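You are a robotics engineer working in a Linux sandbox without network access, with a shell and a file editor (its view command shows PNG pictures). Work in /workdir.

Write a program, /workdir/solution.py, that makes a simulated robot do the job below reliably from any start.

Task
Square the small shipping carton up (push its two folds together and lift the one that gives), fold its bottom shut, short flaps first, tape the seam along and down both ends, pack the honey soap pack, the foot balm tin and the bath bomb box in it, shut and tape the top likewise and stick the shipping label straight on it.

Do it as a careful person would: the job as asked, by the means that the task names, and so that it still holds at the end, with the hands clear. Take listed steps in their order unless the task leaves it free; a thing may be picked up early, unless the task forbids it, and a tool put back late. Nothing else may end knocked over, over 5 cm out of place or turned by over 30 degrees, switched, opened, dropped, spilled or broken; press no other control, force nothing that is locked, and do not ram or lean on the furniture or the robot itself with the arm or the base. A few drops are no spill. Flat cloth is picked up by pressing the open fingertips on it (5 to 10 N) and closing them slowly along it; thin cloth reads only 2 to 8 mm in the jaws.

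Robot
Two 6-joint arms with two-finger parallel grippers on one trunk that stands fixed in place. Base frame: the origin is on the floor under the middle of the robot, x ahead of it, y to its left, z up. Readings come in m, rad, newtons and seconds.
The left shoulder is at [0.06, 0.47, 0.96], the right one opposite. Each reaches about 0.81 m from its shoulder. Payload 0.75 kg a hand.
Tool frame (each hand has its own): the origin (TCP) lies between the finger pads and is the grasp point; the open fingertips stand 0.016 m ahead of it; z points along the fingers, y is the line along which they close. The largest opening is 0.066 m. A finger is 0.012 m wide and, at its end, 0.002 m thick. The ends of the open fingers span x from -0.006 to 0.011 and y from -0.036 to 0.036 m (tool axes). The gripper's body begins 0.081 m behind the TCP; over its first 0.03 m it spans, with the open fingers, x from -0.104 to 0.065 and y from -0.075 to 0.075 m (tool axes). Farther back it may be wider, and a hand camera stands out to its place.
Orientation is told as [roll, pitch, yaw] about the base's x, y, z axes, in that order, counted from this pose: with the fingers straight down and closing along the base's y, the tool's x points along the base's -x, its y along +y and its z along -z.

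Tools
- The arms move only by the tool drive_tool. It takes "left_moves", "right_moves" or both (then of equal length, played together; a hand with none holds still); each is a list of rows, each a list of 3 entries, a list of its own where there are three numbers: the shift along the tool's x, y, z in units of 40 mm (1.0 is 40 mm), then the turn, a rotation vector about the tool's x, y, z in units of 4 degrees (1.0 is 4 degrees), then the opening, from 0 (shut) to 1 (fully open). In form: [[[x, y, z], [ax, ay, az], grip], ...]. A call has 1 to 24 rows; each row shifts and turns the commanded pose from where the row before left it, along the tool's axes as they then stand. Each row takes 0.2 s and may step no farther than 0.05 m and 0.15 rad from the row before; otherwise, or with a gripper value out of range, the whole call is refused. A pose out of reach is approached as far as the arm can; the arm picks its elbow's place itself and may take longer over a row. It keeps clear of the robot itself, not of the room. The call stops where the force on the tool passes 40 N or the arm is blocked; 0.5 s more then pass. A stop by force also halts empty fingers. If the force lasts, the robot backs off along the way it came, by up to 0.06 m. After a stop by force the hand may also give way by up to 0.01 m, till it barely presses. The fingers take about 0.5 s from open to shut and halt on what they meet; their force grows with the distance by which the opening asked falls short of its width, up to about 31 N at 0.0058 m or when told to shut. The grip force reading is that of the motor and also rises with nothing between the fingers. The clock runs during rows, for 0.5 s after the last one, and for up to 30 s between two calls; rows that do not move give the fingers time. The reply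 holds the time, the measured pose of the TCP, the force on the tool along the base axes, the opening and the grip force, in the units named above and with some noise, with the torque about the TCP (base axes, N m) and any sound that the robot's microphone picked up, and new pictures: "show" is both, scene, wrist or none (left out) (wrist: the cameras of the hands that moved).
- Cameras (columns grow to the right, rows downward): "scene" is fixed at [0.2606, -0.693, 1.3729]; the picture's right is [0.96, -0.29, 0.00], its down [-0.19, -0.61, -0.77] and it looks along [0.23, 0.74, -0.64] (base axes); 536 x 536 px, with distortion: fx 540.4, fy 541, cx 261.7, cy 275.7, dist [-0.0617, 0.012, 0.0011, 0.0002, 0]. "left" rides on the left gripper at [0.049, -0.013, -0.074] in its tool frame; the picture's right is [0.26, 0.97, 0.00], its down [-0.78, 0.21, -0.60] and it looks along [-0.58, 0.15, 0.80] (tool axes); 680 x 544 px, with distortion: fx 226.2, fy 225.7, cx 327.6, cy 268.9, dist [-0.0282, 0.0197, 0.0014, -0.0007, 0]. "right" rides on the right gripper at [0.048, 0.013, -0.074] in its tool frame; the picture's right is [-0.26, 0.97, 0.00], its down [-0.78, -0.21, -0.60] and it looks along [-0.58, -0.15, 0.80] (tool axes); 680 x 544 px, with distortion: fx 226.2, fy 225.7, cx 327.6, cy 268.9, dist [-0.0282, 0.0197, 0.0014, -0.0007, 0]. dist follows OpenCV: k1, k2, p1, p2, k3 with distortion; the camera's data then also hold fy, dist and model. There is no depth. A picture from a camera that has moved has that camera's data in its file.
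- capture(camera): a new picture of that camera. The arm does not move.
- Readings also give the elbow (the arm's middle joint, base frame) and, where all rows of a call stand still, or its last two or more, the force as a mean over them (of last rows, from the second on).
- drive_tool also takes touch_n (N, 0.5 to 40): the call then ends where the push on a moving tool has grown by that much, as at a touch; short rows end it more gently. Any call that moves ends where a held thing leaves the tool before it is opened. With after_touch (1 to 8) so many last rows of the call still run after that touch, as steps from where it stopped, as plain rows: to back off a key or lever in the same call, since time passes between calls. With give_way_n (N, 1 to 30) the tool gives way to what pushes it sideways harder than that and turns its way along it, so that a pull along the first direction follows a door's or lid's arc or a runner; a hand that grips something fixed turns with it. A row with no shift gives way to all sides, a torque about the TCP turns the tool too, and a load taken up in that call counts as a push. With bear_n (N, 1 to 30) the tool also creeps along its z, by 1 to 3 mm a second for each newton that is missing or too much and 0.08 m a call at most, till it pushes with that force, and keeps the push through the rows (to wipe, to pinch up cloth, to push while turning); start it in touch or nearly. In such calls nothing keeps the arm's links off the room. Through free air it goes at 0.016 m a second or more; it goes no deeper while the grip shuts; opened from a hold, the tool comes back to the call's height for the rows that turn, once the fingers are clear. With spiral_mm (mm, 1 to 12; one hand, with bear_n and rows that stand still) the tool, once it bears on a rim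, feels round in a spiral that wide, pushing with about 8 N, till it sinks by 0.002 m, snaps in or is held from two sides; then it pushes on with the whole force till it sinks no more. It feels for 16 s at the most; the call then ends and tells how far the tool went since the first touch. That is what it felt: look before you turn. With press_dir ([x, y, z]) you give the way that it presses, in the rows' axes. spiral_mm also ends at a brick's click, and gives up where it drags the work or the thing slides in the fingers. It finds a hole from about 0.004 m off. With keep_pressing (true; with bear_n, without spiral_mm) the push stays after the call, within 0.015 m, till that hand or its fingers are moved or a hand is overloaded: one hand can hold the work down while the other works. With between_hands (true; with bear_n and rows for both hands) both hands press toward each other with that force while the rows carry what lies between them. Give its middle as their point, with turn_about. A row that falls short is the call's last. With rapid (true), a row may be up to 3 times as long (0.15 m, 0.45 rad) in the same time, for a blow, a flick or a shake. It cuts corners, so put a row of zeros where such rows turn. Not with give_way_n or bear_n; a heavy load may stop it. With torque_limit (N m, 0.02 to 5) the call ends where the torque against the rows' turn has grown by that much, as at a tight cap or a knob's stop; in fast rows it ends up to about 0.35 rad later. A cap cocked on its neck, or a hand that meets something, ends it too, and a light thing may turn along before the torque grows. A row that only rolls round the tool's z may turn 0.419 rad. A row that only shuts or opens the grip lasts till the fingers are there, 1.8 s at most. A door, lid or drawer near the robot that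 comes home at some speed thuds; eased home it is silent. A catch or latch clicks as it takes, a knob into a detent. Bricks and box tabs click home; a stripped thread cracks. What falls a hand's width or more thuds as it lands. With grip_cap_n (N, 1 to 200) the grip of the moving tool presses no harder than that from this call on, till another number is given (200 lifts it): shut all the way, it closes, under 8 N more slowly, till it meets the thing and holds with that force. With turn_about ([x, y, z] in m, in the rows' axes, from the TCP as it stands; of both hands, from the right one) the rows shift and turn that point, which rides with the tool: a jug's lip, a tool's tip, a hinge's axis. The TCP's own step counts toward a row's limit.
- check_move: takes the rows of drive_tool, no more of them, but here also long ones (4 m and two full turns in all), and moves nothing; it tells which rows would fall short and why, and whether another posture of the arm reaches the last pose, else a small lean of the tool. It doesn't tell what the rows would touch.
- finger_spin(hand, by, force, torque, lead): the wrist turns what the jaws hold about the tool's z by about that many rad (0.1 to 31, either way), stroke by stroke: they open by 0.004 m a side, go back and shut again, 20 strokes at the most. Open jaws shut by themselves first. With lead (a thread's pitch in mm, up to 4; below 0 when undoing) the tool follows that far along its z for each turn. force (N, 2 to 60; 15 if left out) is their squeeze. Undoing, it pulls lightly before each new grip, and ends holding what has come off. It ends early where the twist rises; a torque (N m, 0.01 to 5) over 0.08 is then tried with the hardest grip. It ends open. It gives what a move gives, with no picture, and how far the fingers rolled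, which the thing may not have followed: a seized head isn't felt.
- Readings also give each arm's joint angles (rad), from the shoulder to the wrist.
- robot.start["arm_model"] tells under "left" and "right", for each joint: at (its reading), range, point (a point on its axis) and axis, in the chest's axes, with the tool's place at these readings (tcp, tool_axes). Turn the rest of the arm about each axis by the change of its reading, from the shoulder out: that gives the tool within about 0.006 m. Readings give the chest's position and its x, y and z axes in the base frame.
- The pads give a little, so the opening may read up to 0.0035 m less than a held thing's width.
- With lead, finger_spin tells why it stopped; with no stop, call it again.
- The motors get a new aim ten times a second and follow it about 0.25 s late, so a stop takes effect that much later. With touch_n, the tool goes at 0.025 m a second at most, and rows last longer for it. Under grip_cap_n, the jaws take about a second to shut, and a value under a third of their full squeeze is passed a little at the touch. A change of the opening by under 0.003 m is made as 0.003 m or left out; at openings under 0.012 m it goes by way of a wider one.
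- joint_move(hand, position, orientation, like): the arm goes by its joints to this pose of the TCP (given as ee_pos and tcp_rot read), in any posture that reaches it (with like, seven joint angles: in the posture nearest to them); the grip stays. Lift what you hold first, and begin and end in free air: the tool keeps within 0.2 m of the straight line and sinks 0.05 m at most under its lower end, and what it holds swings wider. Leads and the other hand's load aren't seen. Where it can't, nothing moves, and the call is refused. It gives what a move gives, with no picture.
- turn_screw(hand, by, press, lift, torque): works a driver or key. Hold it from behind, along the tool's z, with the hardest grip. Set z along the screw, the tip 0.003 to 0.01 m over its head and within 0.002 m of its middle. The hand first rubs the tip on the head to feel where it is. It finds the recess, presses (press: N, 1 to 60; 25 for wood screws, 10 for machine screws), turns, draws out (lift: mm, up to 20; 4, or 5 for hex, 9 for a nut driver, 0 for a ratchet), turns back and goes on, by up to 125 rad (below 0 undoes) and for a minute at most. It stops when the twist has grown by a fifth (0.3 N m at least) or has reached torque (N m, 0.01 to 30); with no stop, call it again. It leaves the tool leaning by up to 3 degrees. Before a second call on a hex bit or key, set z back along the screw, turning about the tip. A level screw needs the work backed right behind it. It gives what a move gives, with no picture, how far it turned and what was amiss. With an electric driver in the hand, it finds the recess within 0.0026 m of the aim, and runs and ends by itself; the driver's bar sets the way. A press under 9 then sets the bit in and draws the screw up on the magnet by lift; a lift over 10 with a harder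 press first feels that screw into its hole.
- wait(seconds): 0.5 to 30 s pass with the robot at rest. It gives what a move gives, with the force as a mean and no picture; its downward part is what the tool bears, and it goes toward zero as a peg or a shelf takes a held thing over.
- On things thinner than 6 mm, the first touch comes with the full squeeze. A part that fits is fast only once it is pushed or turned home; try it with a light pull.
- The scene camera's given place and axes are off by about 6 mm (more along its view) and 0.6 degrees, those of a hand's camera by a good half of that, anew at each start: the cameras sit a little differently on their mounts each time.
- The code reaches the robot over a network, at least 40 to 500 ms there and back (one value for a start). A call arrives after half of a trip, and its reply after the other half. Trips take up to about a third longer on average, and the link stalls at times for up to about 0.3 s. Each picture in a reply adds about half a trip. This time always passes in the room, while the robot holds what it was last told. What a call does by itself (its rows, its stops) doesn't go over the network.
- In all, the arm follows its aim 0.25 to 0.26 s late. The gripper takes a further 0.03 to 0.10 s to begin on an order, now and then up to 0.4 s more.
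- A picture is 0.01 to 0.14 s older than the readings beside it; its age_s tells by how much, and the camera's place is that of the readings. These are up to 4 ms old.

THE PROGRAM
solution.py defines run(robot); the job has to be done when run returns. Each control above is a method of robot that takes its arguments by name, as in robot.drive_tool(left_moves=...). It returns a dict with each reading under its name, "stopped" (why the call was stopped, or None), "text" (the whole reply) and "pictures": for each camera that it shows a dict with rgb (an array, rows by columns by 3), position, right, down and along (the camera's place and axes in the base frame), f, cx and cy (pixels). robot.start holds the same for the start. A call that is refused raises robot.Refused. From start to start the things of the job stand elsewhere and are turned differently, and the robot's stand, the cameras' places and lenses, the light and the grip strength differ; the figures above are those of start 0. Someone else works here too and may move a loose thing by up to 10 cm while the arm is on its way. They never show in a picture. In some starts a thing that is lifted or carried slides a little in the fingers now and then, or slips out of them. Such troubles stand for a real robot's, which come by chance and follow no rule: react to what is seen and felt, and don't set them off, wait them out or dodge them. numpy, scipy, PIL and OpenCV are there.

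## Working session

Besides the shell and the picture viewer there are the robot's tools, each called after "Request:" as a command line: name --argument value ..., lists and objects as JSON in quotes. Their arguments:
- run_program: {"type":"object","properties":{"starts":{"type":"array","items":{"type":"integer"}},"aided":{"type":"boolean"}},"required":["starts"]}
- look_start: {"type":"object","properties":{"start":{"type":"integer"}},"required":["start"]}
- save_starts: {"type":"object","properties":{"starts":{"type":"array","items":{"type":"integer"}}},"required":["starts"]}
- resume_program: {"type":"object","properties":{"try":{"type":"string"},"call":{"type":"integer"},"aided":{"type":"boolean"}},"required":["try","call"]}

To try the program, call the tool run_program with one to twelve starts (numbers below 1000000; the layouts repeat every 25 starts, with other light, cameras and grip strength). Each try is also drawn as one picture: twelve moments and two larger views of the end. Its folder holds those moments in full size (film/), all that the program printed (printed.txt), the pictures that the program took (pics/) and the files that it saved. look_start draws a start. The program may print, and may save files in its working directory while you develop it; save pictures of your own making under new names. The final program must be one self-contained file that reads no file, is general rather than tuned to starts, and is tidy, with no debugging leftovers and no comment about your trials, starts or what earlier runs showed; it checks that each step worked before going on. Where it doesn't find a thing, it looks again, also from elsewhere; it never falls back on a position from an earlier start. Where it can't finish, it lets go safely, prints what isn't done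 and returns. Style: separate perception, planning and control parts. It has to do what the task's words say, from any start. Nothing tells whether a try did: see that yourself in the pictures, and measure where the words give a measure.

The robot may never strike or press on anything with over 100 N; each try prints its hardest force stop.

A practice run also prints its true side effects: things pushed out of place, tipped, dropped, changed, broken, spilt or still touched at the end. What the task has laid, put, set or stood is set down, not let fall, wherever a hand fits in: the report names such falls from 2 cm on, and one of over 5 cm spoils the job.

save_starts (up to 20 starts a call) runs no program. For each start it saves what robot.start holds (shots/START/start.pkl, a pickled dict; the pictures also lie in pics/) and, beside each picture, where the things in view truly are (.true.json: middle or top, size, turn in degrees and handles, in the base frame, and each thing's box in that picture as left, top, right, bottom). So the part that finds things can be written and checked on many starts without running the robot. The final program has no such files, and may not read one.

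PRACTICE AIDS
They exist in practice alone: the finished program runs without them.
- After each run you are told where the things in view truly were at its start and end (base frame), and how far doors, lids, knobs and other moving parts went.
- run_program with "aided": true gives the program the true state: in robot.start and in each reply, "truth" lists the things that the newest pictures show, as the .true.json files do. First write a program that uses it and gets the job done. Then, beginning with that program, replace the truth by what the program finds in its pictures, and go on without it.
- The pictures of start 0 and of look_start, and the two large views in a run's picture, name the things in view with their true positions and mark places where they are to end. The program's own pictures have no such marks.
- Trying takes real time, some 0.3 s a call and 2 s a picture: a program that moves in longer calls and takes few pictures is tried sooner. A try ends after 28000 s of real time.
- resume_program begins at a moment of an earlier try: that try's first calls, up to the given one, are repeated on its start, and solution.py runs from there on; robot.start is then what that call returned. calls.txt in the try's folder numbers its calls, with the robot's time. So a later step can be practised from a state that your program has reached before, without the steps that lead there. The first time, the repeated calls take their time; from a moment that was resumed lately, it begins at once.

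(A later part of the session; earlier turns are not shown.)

```bash
cd /workdir; ls; ls src dev; wc -l src/*.py dev/*.py
```

```text
dev
old
pics
runs
shots
solution.py
src
start0
dev:
__pycache__
layouts.py
lib0.py
lib1.py
lib2.py
lib3.py
mock.py
mont.py
show.sh
top.py
tr.py
v3.py
v4.py
vis0.py
why.py
worlds.pkl
worlds.py

src:
__pycache__
a_geo.py
b_things.py
c_see.py
d_plan.py
d_ways.py
e_ctl.py
   165 src/a_geo.py
   220 src/b_things.py
   361 src/c_see.py
   274 src/d_plan.py
   225 src/d_ways.py
   177 src/e_ctl.py
    14 dev/layouts.py
    83 dev/lib0.py
   111 dev/lib1.py
    44 dev/lib2.py
    61 dev/lib3.py
    30 dev/mock.py
    17 dev/mont.py
    24 dev/top.py
    20 dev/tr.py
    62 dev/v3.py
    34 dev/v4.py
    23 dev/vis0.py
    27 dev/why.py
    33 dev/worlds.py
  2005 total
```

```bash
cd /workdir; cat src/a_geo.py src/b_things.py
```

```text
import copy
import itertools

import cv2
import numpy as np
from scipy.spatial import ConvexHull
from scipy.spatial.transform import Rotation

# ======================================================================
# Geometry and arm kinematics
# ======================================================================

X, Y, Z = np.eye(3)
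DEG = np.pi / 180
HANDS = ("left", "right")
SIDE = {"left": -1, "right": 1}
SHOULDER = {"left": np.array([0.06, 0.47, 0.96]), "right": np.array([0.06, -0.47, 0.96])}
JOINT_MIN = np.array([-3.054, -1.815, 0.035, -3.054, -1.832, -3.054])
JOINT_MAX = np.array([3.054, 1.221, 3.106, 3.054, 2.199, 3.054])
UPPER_ARM = np.array([0.0596, 0.0, 0.3])
FOREARM = 0.3
REACH = np.linalg.norm(UPPER_ARM) + FOREARM
HAND_LENGTH = 0.2
FINGERS_DOWN = np.diag([-1.0, 1.0, -1.0])
TIP = 0.016
OPEN = 0.066


class Failed(Exception):
    """A step of the job could not be done."""


def unit(v):
    v = np.asarray(v, float)
    return v / np.linalg.norm(v)


def cross(a, b):
    return np.array([a[1] * b[2] - a[2] * b[1], a[2] * b[0] - a[0] * b[2], a[0] * b[1] - a[1] * b[0]])


def turn(vector):
    return cv2.Rodrigues(np.asarray(vector, float))[0]


def turn_vector(matrix):
    return Rotation.from_matrix(matrix).as_rotvec()


def about_y(a):
    c, s = np.cos(a), np.sin(a)
    return np.array([[c, 0, s], [0, 1.0, 0], [-s, 0, c]])


def about_z(a):
    c, s = np.cos(a), np.sin(a)
    return np.array([[c, -s, 0], [s, c, 0], [0, 0, 1.0]])


def heading(azimuth):
    return np.array([np.cos(azimuth * DEG), np.sin(azimuth * DEG), 0.0])


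def azimuth_of(v):
    return np.arctan2(v[1], v[0]) / DEG


def wrap(angle, period=360.0):
    return (angle + period / 2) % period - period / 2


def axes(z, x):
    """Tool axes with the fingers along z and the hand camera toward x."""
    z = unit(z)
    x = unit(x - z * (x @ z))
    return np.stack([x, cross(z, x), z], 1)


def aim(azimuth, elevation, roll=0.0):
    """Tool axes pointing along an azimuth, so many degrees below the horizon."""
    return about_z(azimuth * DEG) @ about_y((90 + elevation) * DEG) @ about_z(roll * DEG)


class Linkage:
    """An arm's kinematics; the errors are those of its joint zeros and of its shoulder's place and tilt."""

    def __init__(self, hand, errors=np.zeros(12)):
        self.side = SIDE[hand]
        self.zero, self.shoulder, self.tilt = errors[:6].copy(), SHOULDER[hand] + errors[6:9], turn(errors[9:12])

    def chain(self, q):
        """Points on the six joint axes, the axes, and the TCP's place and axes."""
        s, q = self.side, q + self.zero
        waist = self.tilt @ about_z(s * q[0])
        forearm = waist @ about_y(q[1] + q[2])
        rolled = forearm @ about_z(s * q[3])
        pitched = rolled @ about_y(q[4])
        elbow = self.shoulder + waist @ about_y(q[1]) @ UPPER_ARM
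        wrist = elbow + FOREARM * forearm[:, 2]
        points = np.array([self.shoulder, self.shoulder, elbow, wrist, wrist, wrist])
        lines = np.array([s * waist[:, 2], waist[:, 1], waist[:, 1], s * forearm[:, 2], rolled[:, 1], s * pitched[:, 2]])
        return points, lines, wrist + HAND_LENGTH * pitched[:, 2], pitched @ about_z(s * q[5])

    def forward(self, q):
        return Pose(*self.chain(q)[2:])

    def slack(self, pose):
        """How much farther the arm could stretch than a pose needs."""
        return REACH - np.linalg.norm(pose.p - HAND_LENGTH * pose.R[:, 2] - self.shoulder)

    def postures(self, pose):
        """The joint angles for a pose with the wrist bent either way, within their ranges or not."""
        s, w = self.side, (pose.p - HAND_LENGTH * pose.R[:, 2] - self.shoulder) @ self.tilt
        upper, offset = np.hypot(UPPER_ARM[0], UPPER_ARM[2]), np.arctan2(UPPER_ARM[0], UPPER_ARM[2])
        c = (w @ w - upper ** 2 - FOREARM ** 2) / (2 * upper * FOREARM)
        if abs(c) > 1:
            return []
        bend, waist = np.arccos(c), np.arctan2(w[1], w[0])
        shoulder = (np.arctan2(np.hypot(w[0], w[1]), w[2]) - offset
                    - np.arctan2(FOREARM * np.sin(bend), upper + FOREARM * c))
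        M = (self.tilt @ about_z(waist) @ about_y(shoulder + bend + offset)).T @ pose.R
        return [np.array([s * waist, shoulder, bend + offset, s * np.arctan2(k * M[1, 2], k * M[0, 2]),
                          k * np.arctan2(np.hypot(M[0, 2], M[1, 2]), M[2, 2]),
                          s * np.arctan2(k * M[2, 1], -k * M[2, 0])]) - self.zero for k in (1, -1)]

    def nearest(self, pose, near):
        found = [q for q in self.postures(pose) if (q >= JOINT_MIN).all() and (q <= JOINT_MAX).all()]
        return min(found, key=lambda q: np.abs(q - near).sum()) if found else None


class Pose:
    """An aim for one hand: TCP place and axes, opening (m) and the force it is to push with."""

    def __init__(self, p, R, width=None, push=(0, 0, 0)):
        self.p, self.R = np.array(p, float), np.array(R, float)
        self.width, self.push = width, np.array(push, float)

    def but(self, shift=(0, 0, 0), width=None, push=None):
        return Pose(self.p + shift, self.R, self.width if width is None else width,
                    self.push if push is None else push)

    def back(self, distance):
        return self.but(-distance * self.R[:, 2])

    def turned(self, centre, vector, shift=(0, 0, 0)):
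        Q = turn(vector)
        return Pose(centre + shift + Q @ (self.p - centre), Q @ self.R, self.width, Q @ self.push)

    def carried(self, start, end):
        """The pose after something that it rides on has gone from one place and axes to another."""
        Q = end.R @ start.R.T
        return Pose(end.p + Q @ (self.p - start.p), Q @ self.R, self.width, Q @ self.push)

    def toward(self, other, f):
        R = self.R @ turn(turn_vector(self.R.T @ other.R) * f)
        width = self.width if other.width is None else self.width + (other.width - self.width) * f
        return Pose(self.p + (other.p - self.p) * f, R, width, self.push + (other.push - self.push) * f)

    @property
    def tip(self):
        return self.p + TIP * self.R[:, 2]


def tip_at(point, R, width=None, push=(0, 0, 0)):
    return Pose(point - TIP * R[:, 2], R, width, push)
from a_geo import *

# ======================================================================
# The things of the job, as groups of blocks
# ======================================================================

TABLE = 0.74
CARD = 0.0035
LENGTH, WIDTH, FLAP = 0.22, 0.15, 0.076
RIGHT, LEFT, FAR, NEAR = range(4)
HINGE_HEIGHT = np.array([0.0505, 0.0505, 0.047, 0.047])
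CORNER_SIGNS = np.array(list(itertools.product((-1.0, 1.0), repeat=3)))
BLOCK_EDGES = np.array([(a, a + bit) for a in range(8) for bit in (1, 2, 4) if not a & bit])


def block(centre, *halves):
    """The eight corners of a block with these half edges."""
    return centre + CORNER_SIGNS @ np.array(halves)


def box(x, y, z):
    """A block between these limits, given in mm."""
    low, high = np.array([x, y, z]).T / 1000
    return block((low + high) / 2, *np.diag(high - low) / 2)


def drum(x, y, radius, z):
    """An upright cylinder made of blocks, given in mm."""
    side = radius * np.tan(np.pi / 16)
    return [box((-radius, radius), (-side, side), z) @ about_z(k * np.pi / 8) + np.array([x, y, 0]) / 1000
            for k in range(8)]


class Thing:
    """A rigid thing with its place p and axes R."""

    def __init__(self, name, colours, shape, symmetry=360):
        self.name, self.colours, self.shape, self.symmetry = name, colours, np.array(shape), symmetry
        self.p, self.R = np.zeros(3), np.eye(3)
        self.step_axes = np.eye(3)

    def blocks(self):
        return self.p + self.shape @ self.R.T

    def bulk(self):
        """The space that the thing takes, which may be more than its coloured parts."""
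        return self.p + GUN_BULK @ self.R.T if self.name == GUN.name else self.blocks()

    def at(self, p, R=None):
        twin = copy.copy(self)
        twin.p, twin.R = np.array(p, float), self.R if R is None else R
        return twin

    def moved(self, step):
        return self.at(self.p + self.step_axes @ step[:3], turn(self.step_axes @ step[3:6]) @ self.R)

    def resting(self, level=TABLE):
        return self.at(self.p + (level - self.bulk()[..., 2].min()) * Z)

    def carried(self, start, end):
        """The thing after the hand that holds it has gone from one pose to another."""
        pose = Pose(self.p, self.R).carried(start, end)
        return self.at(pose.p, pose.R)

    @property
    def middle(self):
        return self.p

    @property
    def top(self):
        return self.blocks()[..., 2].max()

    def centred(self, place, R=None):
        """The thing with its middle above a place of the table."""
        twin = self.at(self.p, R)
        return twin.at(twin.p + np.append(place[:2] - twin.middle[:2], 0))


class Carton(Thing):
    """Four walls and eight flaps. Its x runs along the seam, its z toward the flaps that are worked on.

    The angles, in degrees, are the fold between the right and the near wall (90: square), the upper
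    flaps and the lower flaps (0: in line with their wall, 90: shut).
    """

    def __init__(self):
        super().__init__("carton", ("card", "tape"), [], 180)
        self.angles = np.array([2.0] + [0.0] * 8)

    def bent(self, index, value):
        twin = copy.copy(self)
        twin.angles = self.angles.copy()
        twin.angles[index] = value
        return twin

    def folded(self, side, angle):
        return self.bent(1 + np.asarray(side), angle)

    def flap(self, side):
        return self.angles[1 + np.asarray(side)]

    def moved(self, step):
        return super().moved(step).bent(slice(None), self.angles + step[6:] / DEG)

    @property
    def fold(self):
        return self.angles[0]

    @property
    def across(self):
        return self.R @ heading(self.fold)

    @property
    def middle(self):
        return self.p + WIDTH / 2 * self.across

    def wall(self, side):
        """The middle of a wall's inner face, the wall's direction and its outward normal."""
        seam, across = self.R[:, 0], self.across
        place, along = ((-WIDTH * across, seam), (WIDTH * across, -seam),
                        (LENGTH * seam, across), (-LENGTH * seam, -across))[side]
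        return self.middle + place / 2, along, cross(along, self.R[:, 2])

    def hinge(self, side):
        """The middle of an upper flap's hinge, the hinge's direction and the wall's outward normal."""
        place, along, out = self.wall(side)
        return place + out * CARD / 2 + HINGE_HEIGHT[side] * self.R[:, 2], along, out

    def flap_axes(self, side, angle):
        """The direction from an upper flap's hinge to its edge, and the normal of its outer face."""
        out, up, a = self.wall(side)[2], self.R[:, 2], angle * DEG
        return np.cos(a) * up - np.sin(a) * out, np.sin(a) * up + np.cos(a) * out

    def blocks(self):
        found = np.empty((3, 4, 8, 3))
        for side in range(4):
            place, along, out = self.wall(side)
            place, half = place + out * CARD / 2, (LENGTH if side < FAR else WIDTH) / 2
            found[0, side] = block(place, along * half, self.R[:, 2] * HINGE_HEIGHT[side], out * CARD / 2)
            for row, up in ((1, self.R[:, 2]), (2, -self.R[:, 2])):
                a = self.angles[4 * row - 3 + side] * DEG
                way = np.cos(a) * up - np.sin(a) * out
                found[row, side] = block(place + HINGE_HEIGHT[side] * up + way * FLAP / 2, along * (half - CARD),
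                                         way * FLAP / 2, cross(along, way) * CARD / 2)
        return found.reshape(12, 8, 3)

    def lying(self, place, azimuth):
        """The carton on its right wall, with the seam along an azimuth."""
        seam = heading(azimuth)
        return self.centred(place, np.stack([seam, Z, cross(seam, Z)], 1)).resting()

    def standing(self, place, azimuth):
        return self.centred(place, about_z(azimuth * DEG)).resting()

    @property
    def azimuth(self):
        return azimuth_of(self.R[:, 0])


SOAP = Thing("honey soap pack", ("yellow",), [box((-39, 39), (-24, 24), (-14, 13))], 180)
BOMB = Thing("bath bomb box", ("purple",), [box((-26, 26), (-26, 26), (-21, 21))], 90)
TIN = Thing("foot balm tin", ("green", "white"), drum(0, 0, 26.5, (-15.5, 15.5)), 0)
GOODS = (SOAP, BOMB, TIN)

# The label's x runs from its free end into the feeder.
LABEL = Thing("label", ("white",), [box((-57, 57), (-38, 38), (-0.1, 0.1))], 180)
LABEL_LEVEL = TABLE + 0.075
FEEDER = Thing("feeder", (), [box((-33, 85), (-60, 60), (-75, 0)), box((-57, 57), (-38, 38), (-1, 1))])

# The tape gun's origin is in its roller; x runs from the handle to the nose, y toward the tape roll.
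GUN = Thing("tape gun", ("blue", "tape"), drum(-107, 58, 50, (-24, 16)) + [box((-295, -169), (23, 42), (-15, 14))])
ROLL = Thing("tape roll", ("tape",), drum(0, 0, 50, (-24, 16)), 0)
ROLL_IN_GUN = np.array([-0.107, 0.058, 0.0])
GUN_BULK = np.array([box((-55, 12), (-12, 30), (-29, 29)), box((-175, -55), (-5, 108), (-29, 22)),
                     box((-295, -169), (23, 42), (-15, 14))])

LEAFLET = Thing("leaflet", ("white", "card", "tape"),
                [block(np.array([0, 0, 0.1325]), 0.21 * Y, np.array([0.07, 0, 0.1325]), np.array([0.001, 0, -0.0005]))], 0)

# The robot: a hand's body in tool axes, and the trunk with the arms' pedestals.
HAND_BODY = np.array([box((-22, 22), (-75, 75), (-90, -65)), box((40, 65), (-25, 25), (-88, -60)),
                      box((-108, -60), (-22, 22), (-125, -78)), box((-60, 40), (-20, 20), (-120, -80)),
                      box((-35, 35), (-35, 35), (-230, -90))])
TRUNK = np.array([box((-200, 172), (-600, 600), (700, 835)), box((-60, 150), (380, 560), (835, 1000)),
                  box((-60, 150), (-560, -380), (835, 1000))])
TABLE_TOP = np.array([box((0, 2000), (-2000, 2000), (0, 1000 * TABLE))])
FINGER = np.array([box((-28, 28), (0, 22), (-65, -30)), box((-19, 19), (0, 13), (-30, -5)),
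                   box((-9, 11), (0, 6), (-5, 16))])
NOTHING = np.zeros((0, 8, 3))


def finger_blocks(pose, tips=True):
    finger = (FINGER if tips else FINGER[:2]) + pose.width / 2 * Y
    return pose.p + np.concatenate([finger, finger * (1, -1, 1)]) @ pose.R.T


def body_blocks(linkage, q):
    """The hand's body and the forearm."""
    points, lines, p, R = linkage.chain(q)
    forearm = block((points[2] + points[3]) / 2, (points[3] - points[2]) * 0.55, 0.035 * lines[1],
                    0.035 * cross(lines[1], lines[3]))
    return np.concatenate([p + HAND_BODY @ R.T, forearm[None]])


def arm_blocks(linkage, q, width):
    return np.concatenate([body_blocks(linkage, q), finger_blocks(linkage.forward(q).but(width=width))])


def clearance(these, those, enough=0.05):
    """The least gap between two groups of blocks, below zero where they overlap."""
    rough = np.maximum(these.min(1)[:, None] - those.max(1), those.min(1) - these.max(1)[:, None]).max(2)
    i, j = np.nonzero(rough < enough)
    if not len(i):
        return enough
    a, b = these[i], those[j]
    edges = np.concatenate([a[:, (4, 2, 1)] - a[:, :1], b[:, (4, 2, 1)] - b[:, :1]], 1)
    normals = np.cross(*(edges[:, k] for k in np.triu_indices(6, 1)))
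    apart = np.abs(normals @ (a.mean(1) - b.mean(1))[..., None])[..., 0] - np.abs(normals @ edges.swapaxes(1, 2)).sum(2) / 2
    apart = (apart - 1e-12) / (np.linalg.norm(normals, axis=2) + 1e-12)
    return min(enough, np.maximum(apart.max(1), rough[i, j]).min())
```

```bash
cd /workdir; cat src/c_see.py
```

```text
from b_things import *

# ======================================================================
# Perception: things and cameras fitted to outlines in the pictures
# ======================================================================

# Hue of each material as (log R/G, log G/B), counted from that of the table top.
HUES = {"table": (0.0, 0.0), "card": (0.34, 0.2), "yellow": (0.36, 0.88), "purple": (0.36, -0.53),
        "grey": (0.14, -0.09), "blue": (-0.27, -0.5), "tape": (0.62, 0.6), "floor": (0.24, 0.0),
        "green": (-0.2, 0.11)}

# How far a thing may be from where it is expected: shift (m), turn and a carton's angles (rad).
ON_TABLE = np.array([0.1, 0.1, 0.0003, 0.1 * DEG, 0.1 * DEG, 40 * DEG])
IN_HAND = np.array([0.01, 0.01, 0.01, 8 * DEG, 8 * DEG, 8 * DEG])
FLAT_CARD = np.array([0.3] + [0.1] * 8) * DEG
PIXEL_NOISE = 2.0
SURE = 0.6


def sample(image, pixels):
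    return cv2.remap(image, pixels[..., 0].astype(np.float32), pixels[..., 1].astype(np.float32),
                     cv2.INTER_LINEAR, borderMode=cv2.BORDER_REPLICATE)


def disc(radius):
    return cv2.getStructuringElement(cv2.MORPH_ELLIPSE, (2 * radius + 1, 2 * radius + 1))


class View:
    """A picture with its camera and the material of each pixel; q are the joint readings of its arm."""

    def __init__(self, camera, picture, q=None, table_hue=None):
        self.camera, self.q = camera, q
        u, _, v = np.linalg.svd(np.array([picture["right"], picture["down"], picture["along"]]).T)
        self.position, self.R = self.told = np.array(picture["position"], float), u @ v
        self.focal = np.array([picture["f"], picture.get("fy", picture["f"])])
        self.middle = np.array([picture["cx"], picture["cy"]])
        self.lens = np.array(picture.get("dist", np.zeros(5)), float)
        self.logs = np.log(cv2.GaussianBlur(np.asarray(picture["rgb"], np.float32), (0, 0), 0.8) + 4)
        hue, light = self.logs[..., :2] - self.logs[..., 1:], self.logs.mean(2)
        green = (hue[..., 0] < -0.01) & (hue[..., 1] > hue[..., 0] + 0.16) & (light > np.log(55))
        plain = green.sum() > 500
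        self.table_hue = np.median(hue[green], 0) if table_hue is None and plain else table_hue
        self.hue = hue = hue - (0 if self.table_hue is None else self.table_hue)
        light = light - (np.median(light[green]) if plain else np.log(120))
        nearest = np.argmin([2 * (hue[..., 0] - a) ** 2 + (hue[..., 1] - b) ** 2 for a, b in HUES.values()], 0)
        self.masks = {name: nearest == k for k, name in enumerate(HUES)}
        pale = self.masks["grey"] | self.masks["floor"]
        self.dark = (light < -0.55) & (pale | (light < -1.2))
        self.masks["white"] = pale & (light > 0.05)
        self.hidden = self.dark.astype(np.float32)
        self.bodies = {}

    def body(self, colours):
        """How much each pixel belongs to a thing of these colours."""
        if colours not in self.bodies:
            mask = (np.any([self.masks[c] for c in colours], 0) & ~self.dark).astype(np.uint8)
            if "white" in colours:
                mask = cv2.morphologyEx(mask, cv2.MORPH_CLOSE, disc(3))
            elif len(colours) == 1 and colours != ("table",):
                full = np.array(HUES[colours[0]])
                mask |= cv2.dilate(mask, disc(3)) & (self.hue @ full > 0.45 * full @ full)
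            self.bodies[colours] = cv2.GaussianBlur(mask.astype(np.float32), (0, 0), 0.8)
        return self.bodies[colours]

    def project(self, points):
        local = (points - self.position) @ self.R
        depth = np.maximum(local[..., 2], 0.01)
        x, y = local[..., 0] / depth, local[..., 1] / depth
        k1, k2, p1, p2, k3 = self.lens
        r2 = np.minimum(x * x + y * y, 4.0)
        gain = 1 + r2 * (k1 + r2 * (k2 + r2 * k3))
        bent = np.stack([x * gain + 2 * p1 * x * y + p2 * (r2 + 2 * x * x),
                         y * gain + 2 * p2 * x * y + p1 * (r2 + 2 * y * y)], -1)
        return bent * self.focal + self.middle

    def on_level(self, pixel, height):
        flat = cv2.undistortPoints(((pixel - self.middle) / self.focal).reshape(1, 1, 2), np.eye(3), self.lens)
        ray = self.R @ np.append(flat, 1)
        return self.position + ray * (height - self.position[2]) / min(ray[2], -1e-3)

    def inside(self, pixels, margin=3):
        return ((pixels > margin) & (pixels < np.array(self.dark.shape[::-1]) - 1 - margin)).all(-1)

    def shadow_of(self, blocks):
        """The pixels that blocks cover."""
        cover = np.zeros(self.dark.shape, np.uint8)
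        steps = np.linspace(0, 1, 4)[:, None, None, None]
        points = (blocks[:, BLOCK_EDGES[:, 0]] * (1 - steps) + blocks[:, BLOCK_EDGES[:, 1]] * steps).swapaxes(0, 1)
        ahead = (points - self.position) @ self.R[:, 2] > 0.01
        for pixels, front in zip(np.round(np.clip(self.project(points), -2000, 2000) * 16).astype(np.int32), ahead):
            if front.sum() > 2:
                cv2.fillConvexPoly(cover, cv2.convexHull(pixels[front]), 1, shift=4)
        return cover


class Outline:
    """Points on the outline of a group of blocks in one view."""

    def __init__(self, view, blocks, spacing=0.008):
        self.view = view
        first, last = blocks[:, BLOCK_EDGES[:, 0]], blocks[:, BLOCK_EDGES[:, 1]]
        counts = (np.linalg.norm(last - first, axis=-1) / spacing).astype(int)
        planes = np.cross(first - view.position, last - view.position)
        sides = np.einsum("bej,bcj->bec", planes, blocks - view.position)
        which, edge = np.nonzero(((sides.min(2) > -1e-10) | (sides.max(2) < 1e-10)) & (counts > 0))
        n = counts[which, edge]
        self.share = ((np.arange(n.sum()) - np.repeat(n.cumsum() - n, n) + 0.5) / np.repeat(n, n))[:, None]
        self.which, self.ends = np.repeat(which, n), BLOCK_EDGES[np.repeat(edge, n)]
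        points = self.points(blocks)
        self.pixels = view.project(points)
        along = view.project(points + 0.002 * np.repeat((last - first)[which, edge], n, 0)) - self.pixels
        away = np.repeat((-planes * np.sign(sides.sum(2))[..., None])[which, edge], n, 0)
        outward = view.project(points + 0.001 * away / (np.linalg.norm(away, axis=1, keepdims=True) + 1e-12))
        self.normal = along[:, ::-1] * (1, -1) / (np.linalg.norm(along, axis=1, keepdims=True) + 1e-12)
        self.normal *= np.sign(((outward - self.pixels) * self.normal).sum(1))[:, None]
        self.keep(view.inside(self.pixels) & ((points - view.position) @ view.R[:, 2] > 0.02))
        if len(self.pixels):
            self.keep(sample(view.shadow_of(blocks), self.beside([2.0, 4.5])).max(1) == 0)

    def points(self, blocks):
        first, last = (blocks[..., self.which, end, :] for end in self.ends.T)
        return first * (1 - self.share) + last * self.share

    def beside(self, offsets):
        return self.pixels[:, None] + np.asarray(offsets)[:, None] * self.normal[:, None]

    def keep(self, chosen):
        for name in ("share", "which", "ends", "pixels", "normal"):
            setattr(self, name, getattr(self, name)[chosen])

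    def match(self, colours, reach):
        """Move the points to the nearest edge of a body of these colours, and drop those without one."""
        if not len(self.pixels):
            return
        offsets = np.arange(-reach - 4, reach + 5)
        pixels = self.beside(offsets)
        blind = np.maximum(sample(self.view.hidden, pixels) * (colours != LABEL.colours), ~self.view.inside(pixels, 1))
        windows = np.lib.stride_tricks.sliding_window_view(sample(self.view.body(colours), pixels), 9, 1)
        contrast = windows @ np.array([0, 1, 1, 0.5, 0, -0.5, -1, -1, 0]) / 2.5
        contrast *= np.lib.stride_tricks.sliding_window_view(blind, 9, 1)[..., 6:].min(2) < 0.5
        index = np.arange(len(pixels))
        best = (contrast * (1 - 0.5 * np.abs(offsets[4:-4]) / (reach + 1))).argmax(1)
        self.pixels = self.pixels + (offsets[4:-4][best] + windows[index, best][:, 2:7].sum(1) - 2.5)[:, None] * self.normal
        self.keep(contrast[index, best] > 0.55)

    def miss(self, points):
        return ((self.view.project(points) - self.pixels) * self.normal).sum(-1)


class Rig:
    """How the joints, shoulders and cameras truly stand against what the robot tells of them."""

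    JOINTS = np.array([1.5, 0.4, 0.4, 3.0, 2.0, 3.0]) * DEG
    BASE = np.array([0.006, 0.006, 0.004, 0.4 * DEG, 0.4 * DEG, 0.01 * DEG])
    MOUNT = np.array([0.004] * 3 + [0.35 * DEG] * 3)
    SPREAD = np.concatenate([JOINTS, BASE, MOUNT, JOINTS, BASE, MOUNT, 2 * MOUNT])

    def __init__(self):
        self.errors = np.zeros(len(self.SPREAD))

    def linkage(self, hand):
        return Linkage(hand, self.errors[18 * HANDS.index(hand):][:12])

    def place(self, view):
        """Put the view's camera where it truly was, and note how each error shifts and turns it."""
        position, R = view.told
        view.shifts, view.turns = np.zeros((2, len(self.errors), 3))
        k = 36
        if view.camera in HANDS:
            k = 18 * HANDS.index(view.camera) + 12
            read = Linkage(view.camera).forward(view.q)
            points, lines, true_p, true_R = self.linkage(view.camera).chain(view.q)
            position, R = true_p + true_R @ read.R.T @ (position - read.p), true_R @ read.R.T @ R
            view.shifts[k - 12:k - 6], view.turns[k - 12:k - 6] = np.cross(lines, position - points), lines
            view.shifts[k - 6:k - 3] = view.turns[k - 3:k] = np.eye(3)
            view.shifts[k - 3:k] = np.cross(np.eye(3), position - points[0])
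        view.position, view.R = position + R @ self.errors[k:k + 3], R @ turn(self.errors[k + 3:k + 6])
        view.shifts[k:k + 3] = view.turns[k + 3:k + 6] = R.T
        return view


def refine(things, spreads, views, reaches, rig=None):
    """Things moved onto their outlines; with a rig, that is corrected along with them."""
    starts = np.cumsum([0] + [len(spread) for spread in spreads])
    firmness = np.concatenate(list(spreads) + ([rig.SPREAD] if rig else [])) ** -2.0
    total = np.concatenate([np.zeros(starts[-1])] + ([rig.errors] if rig else []))
    for reach in reaches:
        slopes, misses = [np.zeros((0, len(total)))], [np.zeros(0)]
        for thing, first, last in zip(things, starts, starts[1:]):
            blocks = thing.blocks()
            changes = np.array([thing.moved(step).blocks() - blocks for step in 1e-4 * np.eye(last - first)]) / 1e-4
            for view in views:
                outline = Outline(view, blocks)
                outline.match(thing.colours, reach)
                points = outline.points(blocks)
                misses.append(outline.miss(points))
                rise = (outline.miss(points + 1e-4 * np.eye(3)[:, None]) - misses[-1]).T / 1e-4
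                slopes.append(np.zeros((len(points), len(total))))
                slopes[-1][:, first:last] = (outline.points(changes) * rise).sum(2).T
                if rig:
                    slopes[-1][:, starts[-1]:] = -rise @ view.shifts.T - np.cross(points - view.position, rise) @ view.turns.T
        slopes, misses, step = np.concatenate(slopes), np.concatenate(misses), np.zeros(len(total))
        noise = max(PIXEL_NOISE, reach / 2)
        for _ in range(5):
            weighted = slopes.T / (1 + ((misses + slopes @ step) / (0.3 * reach)) ** 2) / noise ** 2
            step = -np.linalg.solve(weighted @ slopes + np.diag(firmness), weighted @ misses + firmness * total)
        total += step
        things = [thing.moved(step[first:last]) for thing, first, last in zip(things, starts, starts[1:])]
        if rig:
            rig.errors = total[starts[-1]:].copy()
            for view in views:
                rig.place(view)
    return things


def agreement(thing, views):
    """The share of the thing's visible outline that the pictures bear out."""
    blocks, found, wanted = thing.blocks(), 0, 0
    for view in views:
        outline = Outline(view, blocks)
        if len(outline.pixels):
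            if thing.colours != LABEL.colours:
                outline.keep(sample(view.hidden, outline.beside([-3.0, 0.0, 3.0])).max(1) < 0.5)
            wanted += len(outline.pixels)
            outline.match(thing.colours, 3)
            found += (np.abs(outline.miss(outline.points(blocks))) < 2.5).sum()
    return found / (wanted + 5)


def sightings(thing, views):
    """Places over the table where a patch of the thing's colours has about the thing's size."""
    places = []
    for view in views:
        mask = cv2.morphologyEx((view.body(thing.colours) > 0.5).astype(np.uint8), cv2.MORPH_OPEN, disc(2))
        _, _, stats, centres = cv2.connectedComponentsWithStats(mask)
        for area, centre in zip(stats[1:, 4], centres[1:]):
            place = view.on_level(centre, thing.blocks()[..., 2].mean())
            if area > 60 and 0.15 < place[0] < 0.85 and abs(place[1]) < 0.8:
                ratio = area / max(1, view.shadow_of(thing.centred(place).blocks()).sum())
                if 0.3 < ratio < 2.5:
                    places.append((abs(np.log(ratio)), place))
    distinct = []
    for _, place in sorted(places, key=lambda one: one[0] - sum(np.linalg.norm(one[1] - p) < 0.03 for _, p in places)):
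        if all(np.linalg.norm(place - other) > 0.03 for other in distinct):
            distinct.append(place)
    return distinct[:6]


def overlap(thing, views):
    """How much of the thing falls on its colours in the pictures."""
    blocks = thing.blocks()
    points = (0.75 * blocks + 0.25 * blocks.mean(1, keepdims=True)).reshape(1, -1, 3)
    return sum(sample(view.body(thing.colours), pixels)[view.inside(pixels)].sum()
               for view in views for pixels in [view.project(points)])


def best_fit(guesses, spread, views):
    """The guess that fits the pictures best, refined, and its agreement with them."""
    guesses = sorted(guesses, key=lambda guess: -overlap(guess, views))[:8]
    rough = [refine([guess], [spread], views, (24, 14, 8))[0] for guess in guesses]
    if not rough:
        return None, 0.0
    if len(rough) > 1:
        rough.sort(key=lambda thing: -agreement(thing, views))
    thing = refine(rough[:1], [spread], views, (10, 6, 4, 3))[0]
    return thing, agreement(thing, views)


def guesses_for(thing, views):
    """The thing, resting as it does, at each of its sightings and turned every way."""
    if thing.name == GUN.name:
        roll, _ = best_fit(guesses_for(ROLL.at(thing.p), views), ON_TABLE, views)
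        return [thing.at(roll.p - R @ ROLL_IN_GUN, R) for R in map(about_z, np.arange(0, 360, 10) * DEG) if roll]
    middle = thing.blocks().mean((0, 1)) - thing.middle
    return [thing.centred(place - Q @ middle, Q @ thing.R) for place in sightings(thing, views)
            for Q in [about_z(a * DEG) for a in range(0, max(thing.symmetry, 1), 15)]]


def spread_of(thing, angles=FLAT_CARD):
    return np.concatenate([ON_TABLE, angles]) if isinstance(thing, Carton) else ON_TABLE


def search(thing, views, spread=None):
    """The thing wherever on the table the pictures show it, or None."""
    found, share = best_fit(guesses_for(thing, views), spread_of(thing) if spread is None else spread, views)
    return found if share > SURE else None


def seen_on_table(views, cells, colour):
    """For each view and each place of the table's plane, whether it is seen in that colour."""
    seen = []
    for view in views:
        pixels = view.project(cells)
        ahead = view.inside(pixels) & ((cells - view.position) @ view.R[:, 2] > 0.05)
        seen.append(ahead & (sample((view.masks[colour] & ~view.dark).astype(np.float32), pixels) > 0.9))
    return np.array(seen)


def largest_patch(mask):
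    _, labels, stats, _ = cv2.connectedComponentsWithStats(cv2.morphologyEx(mask.astype(np.uint8), cv2.MORPH_OPEN, disc(1)))
    if len(stats) < 2:
        raise Failed("the table is not in sight")
    return labels == 1 + stats[1:, 4].argmax()


def map_table(views):
    """The table's outline as half planes, and the leaflet that stands at its back."""
    cells = np.stack(np.meshgrid(np.arange(0.1, 1.0, 0.01), np.arange(-1.0, 0.8, 0.01), [TABLE]), -1)[:, :, 0]
    table = seen_on_table(views, cells, "table")
    outward = np.array([((view.position[0] > cells[..., 0]) | (cells[..., 0] > 0.38))
                        & ((view.position[1] < cells[..., 1]) | (cells[..., 1] < 0.2)) for view in views])
    top = largest_patch((table & outward).any(0) & (table.sum(0) > 1))
    edges = ConvexHull(cells[top][:, :2]).equations
    within = (cells[..., :2] @ edges[:, :2].T + edges[:, 2]).max(-1) < 0
    hidden = cells[largest_patch(within & (seen_on_table(views, cells, "white").sum(0) > 2 + 3 * table.sum(0)))]
    foot = hidden[hidden[:, 0] < hidden[:, 0].min() + 0.08]
    guess = LEAFLET.at([foot[:, 0].mean() + 0.03, foot[:, 1].mean(), TABLE])
    return edges, refine([guess], [ON_TABLE / (2, 2, 1, 1, 1, 4)], views, (24, 14, 8, 5))[0]


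class World:
    """What is known of the cameras and arms, the table, and the things on it."""

    def __init__(self):
        self.rig, self.hues = Rig(), {}
        self.edges = self.leaflet = self.feeder = None
        self.things = {}

    def view(self, camera, picture, q):
        view = View(camera, picture, q, self.hues.get(camera))
        self.hues[camera] = view.table_hue
        return self.rig.place(view)

    def survey(self, views):
        """Correct the rig by the things in sight and find them all; the names of those that are not found."""
        kinds = [Carton().lying(np.zeros(3), -90), SOAP.resting(), BOMB.resting(), LABEL.resting(LABEL_LEVEL)]
        marks = [search(kind, [view for view in views if view.camera == "scene"]) or search(kind, views) for kind in kinds]
        marks = [mark for mark in marks if mark]
        marks = refine(marks, [spread_of(mark) for mark in marks], views, (30, 24, 18, 12, 8, 5, 3, 3), self.rig)
        self.things = {mark.name: mark for mark in marks if agreement(mark, views) > SURE}
        for kind in kinds + [TIN.resting(), GUN.resting()]:
            self.things[kind.name] = self.things.get(kind.name) or search(kind, views)
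        missing = [name for name, thing in self.things.items() if thing is None]
        if not missing:
            self.edges, self.leaflet = map_table(views)
            self.things["carton"] = self.carton.lying(self.carton.middle, wrap(self.carton.azimuth + 90, 180) - 90)
            self.take_label(self.things[LABEL.name])
        return missing

    def take_label(self, label):
        self.things[LABEL.name] = label = label.at(label.p, about_z(wrap(azimuth_of(label.R[:, 0]), 180) * DEG))
        self.feeder = FEEDER.at(label.p, label.R)

    @property
    def carton(self):
        return self.things["carton"]

    def margin(self, points):
        """How far points lie within the table's edges, at the least."""
        return -(points.reshape(-1, 3)[:, :2] @ self.edges[:, :2].T + self.edges[:, 2]).max()
```

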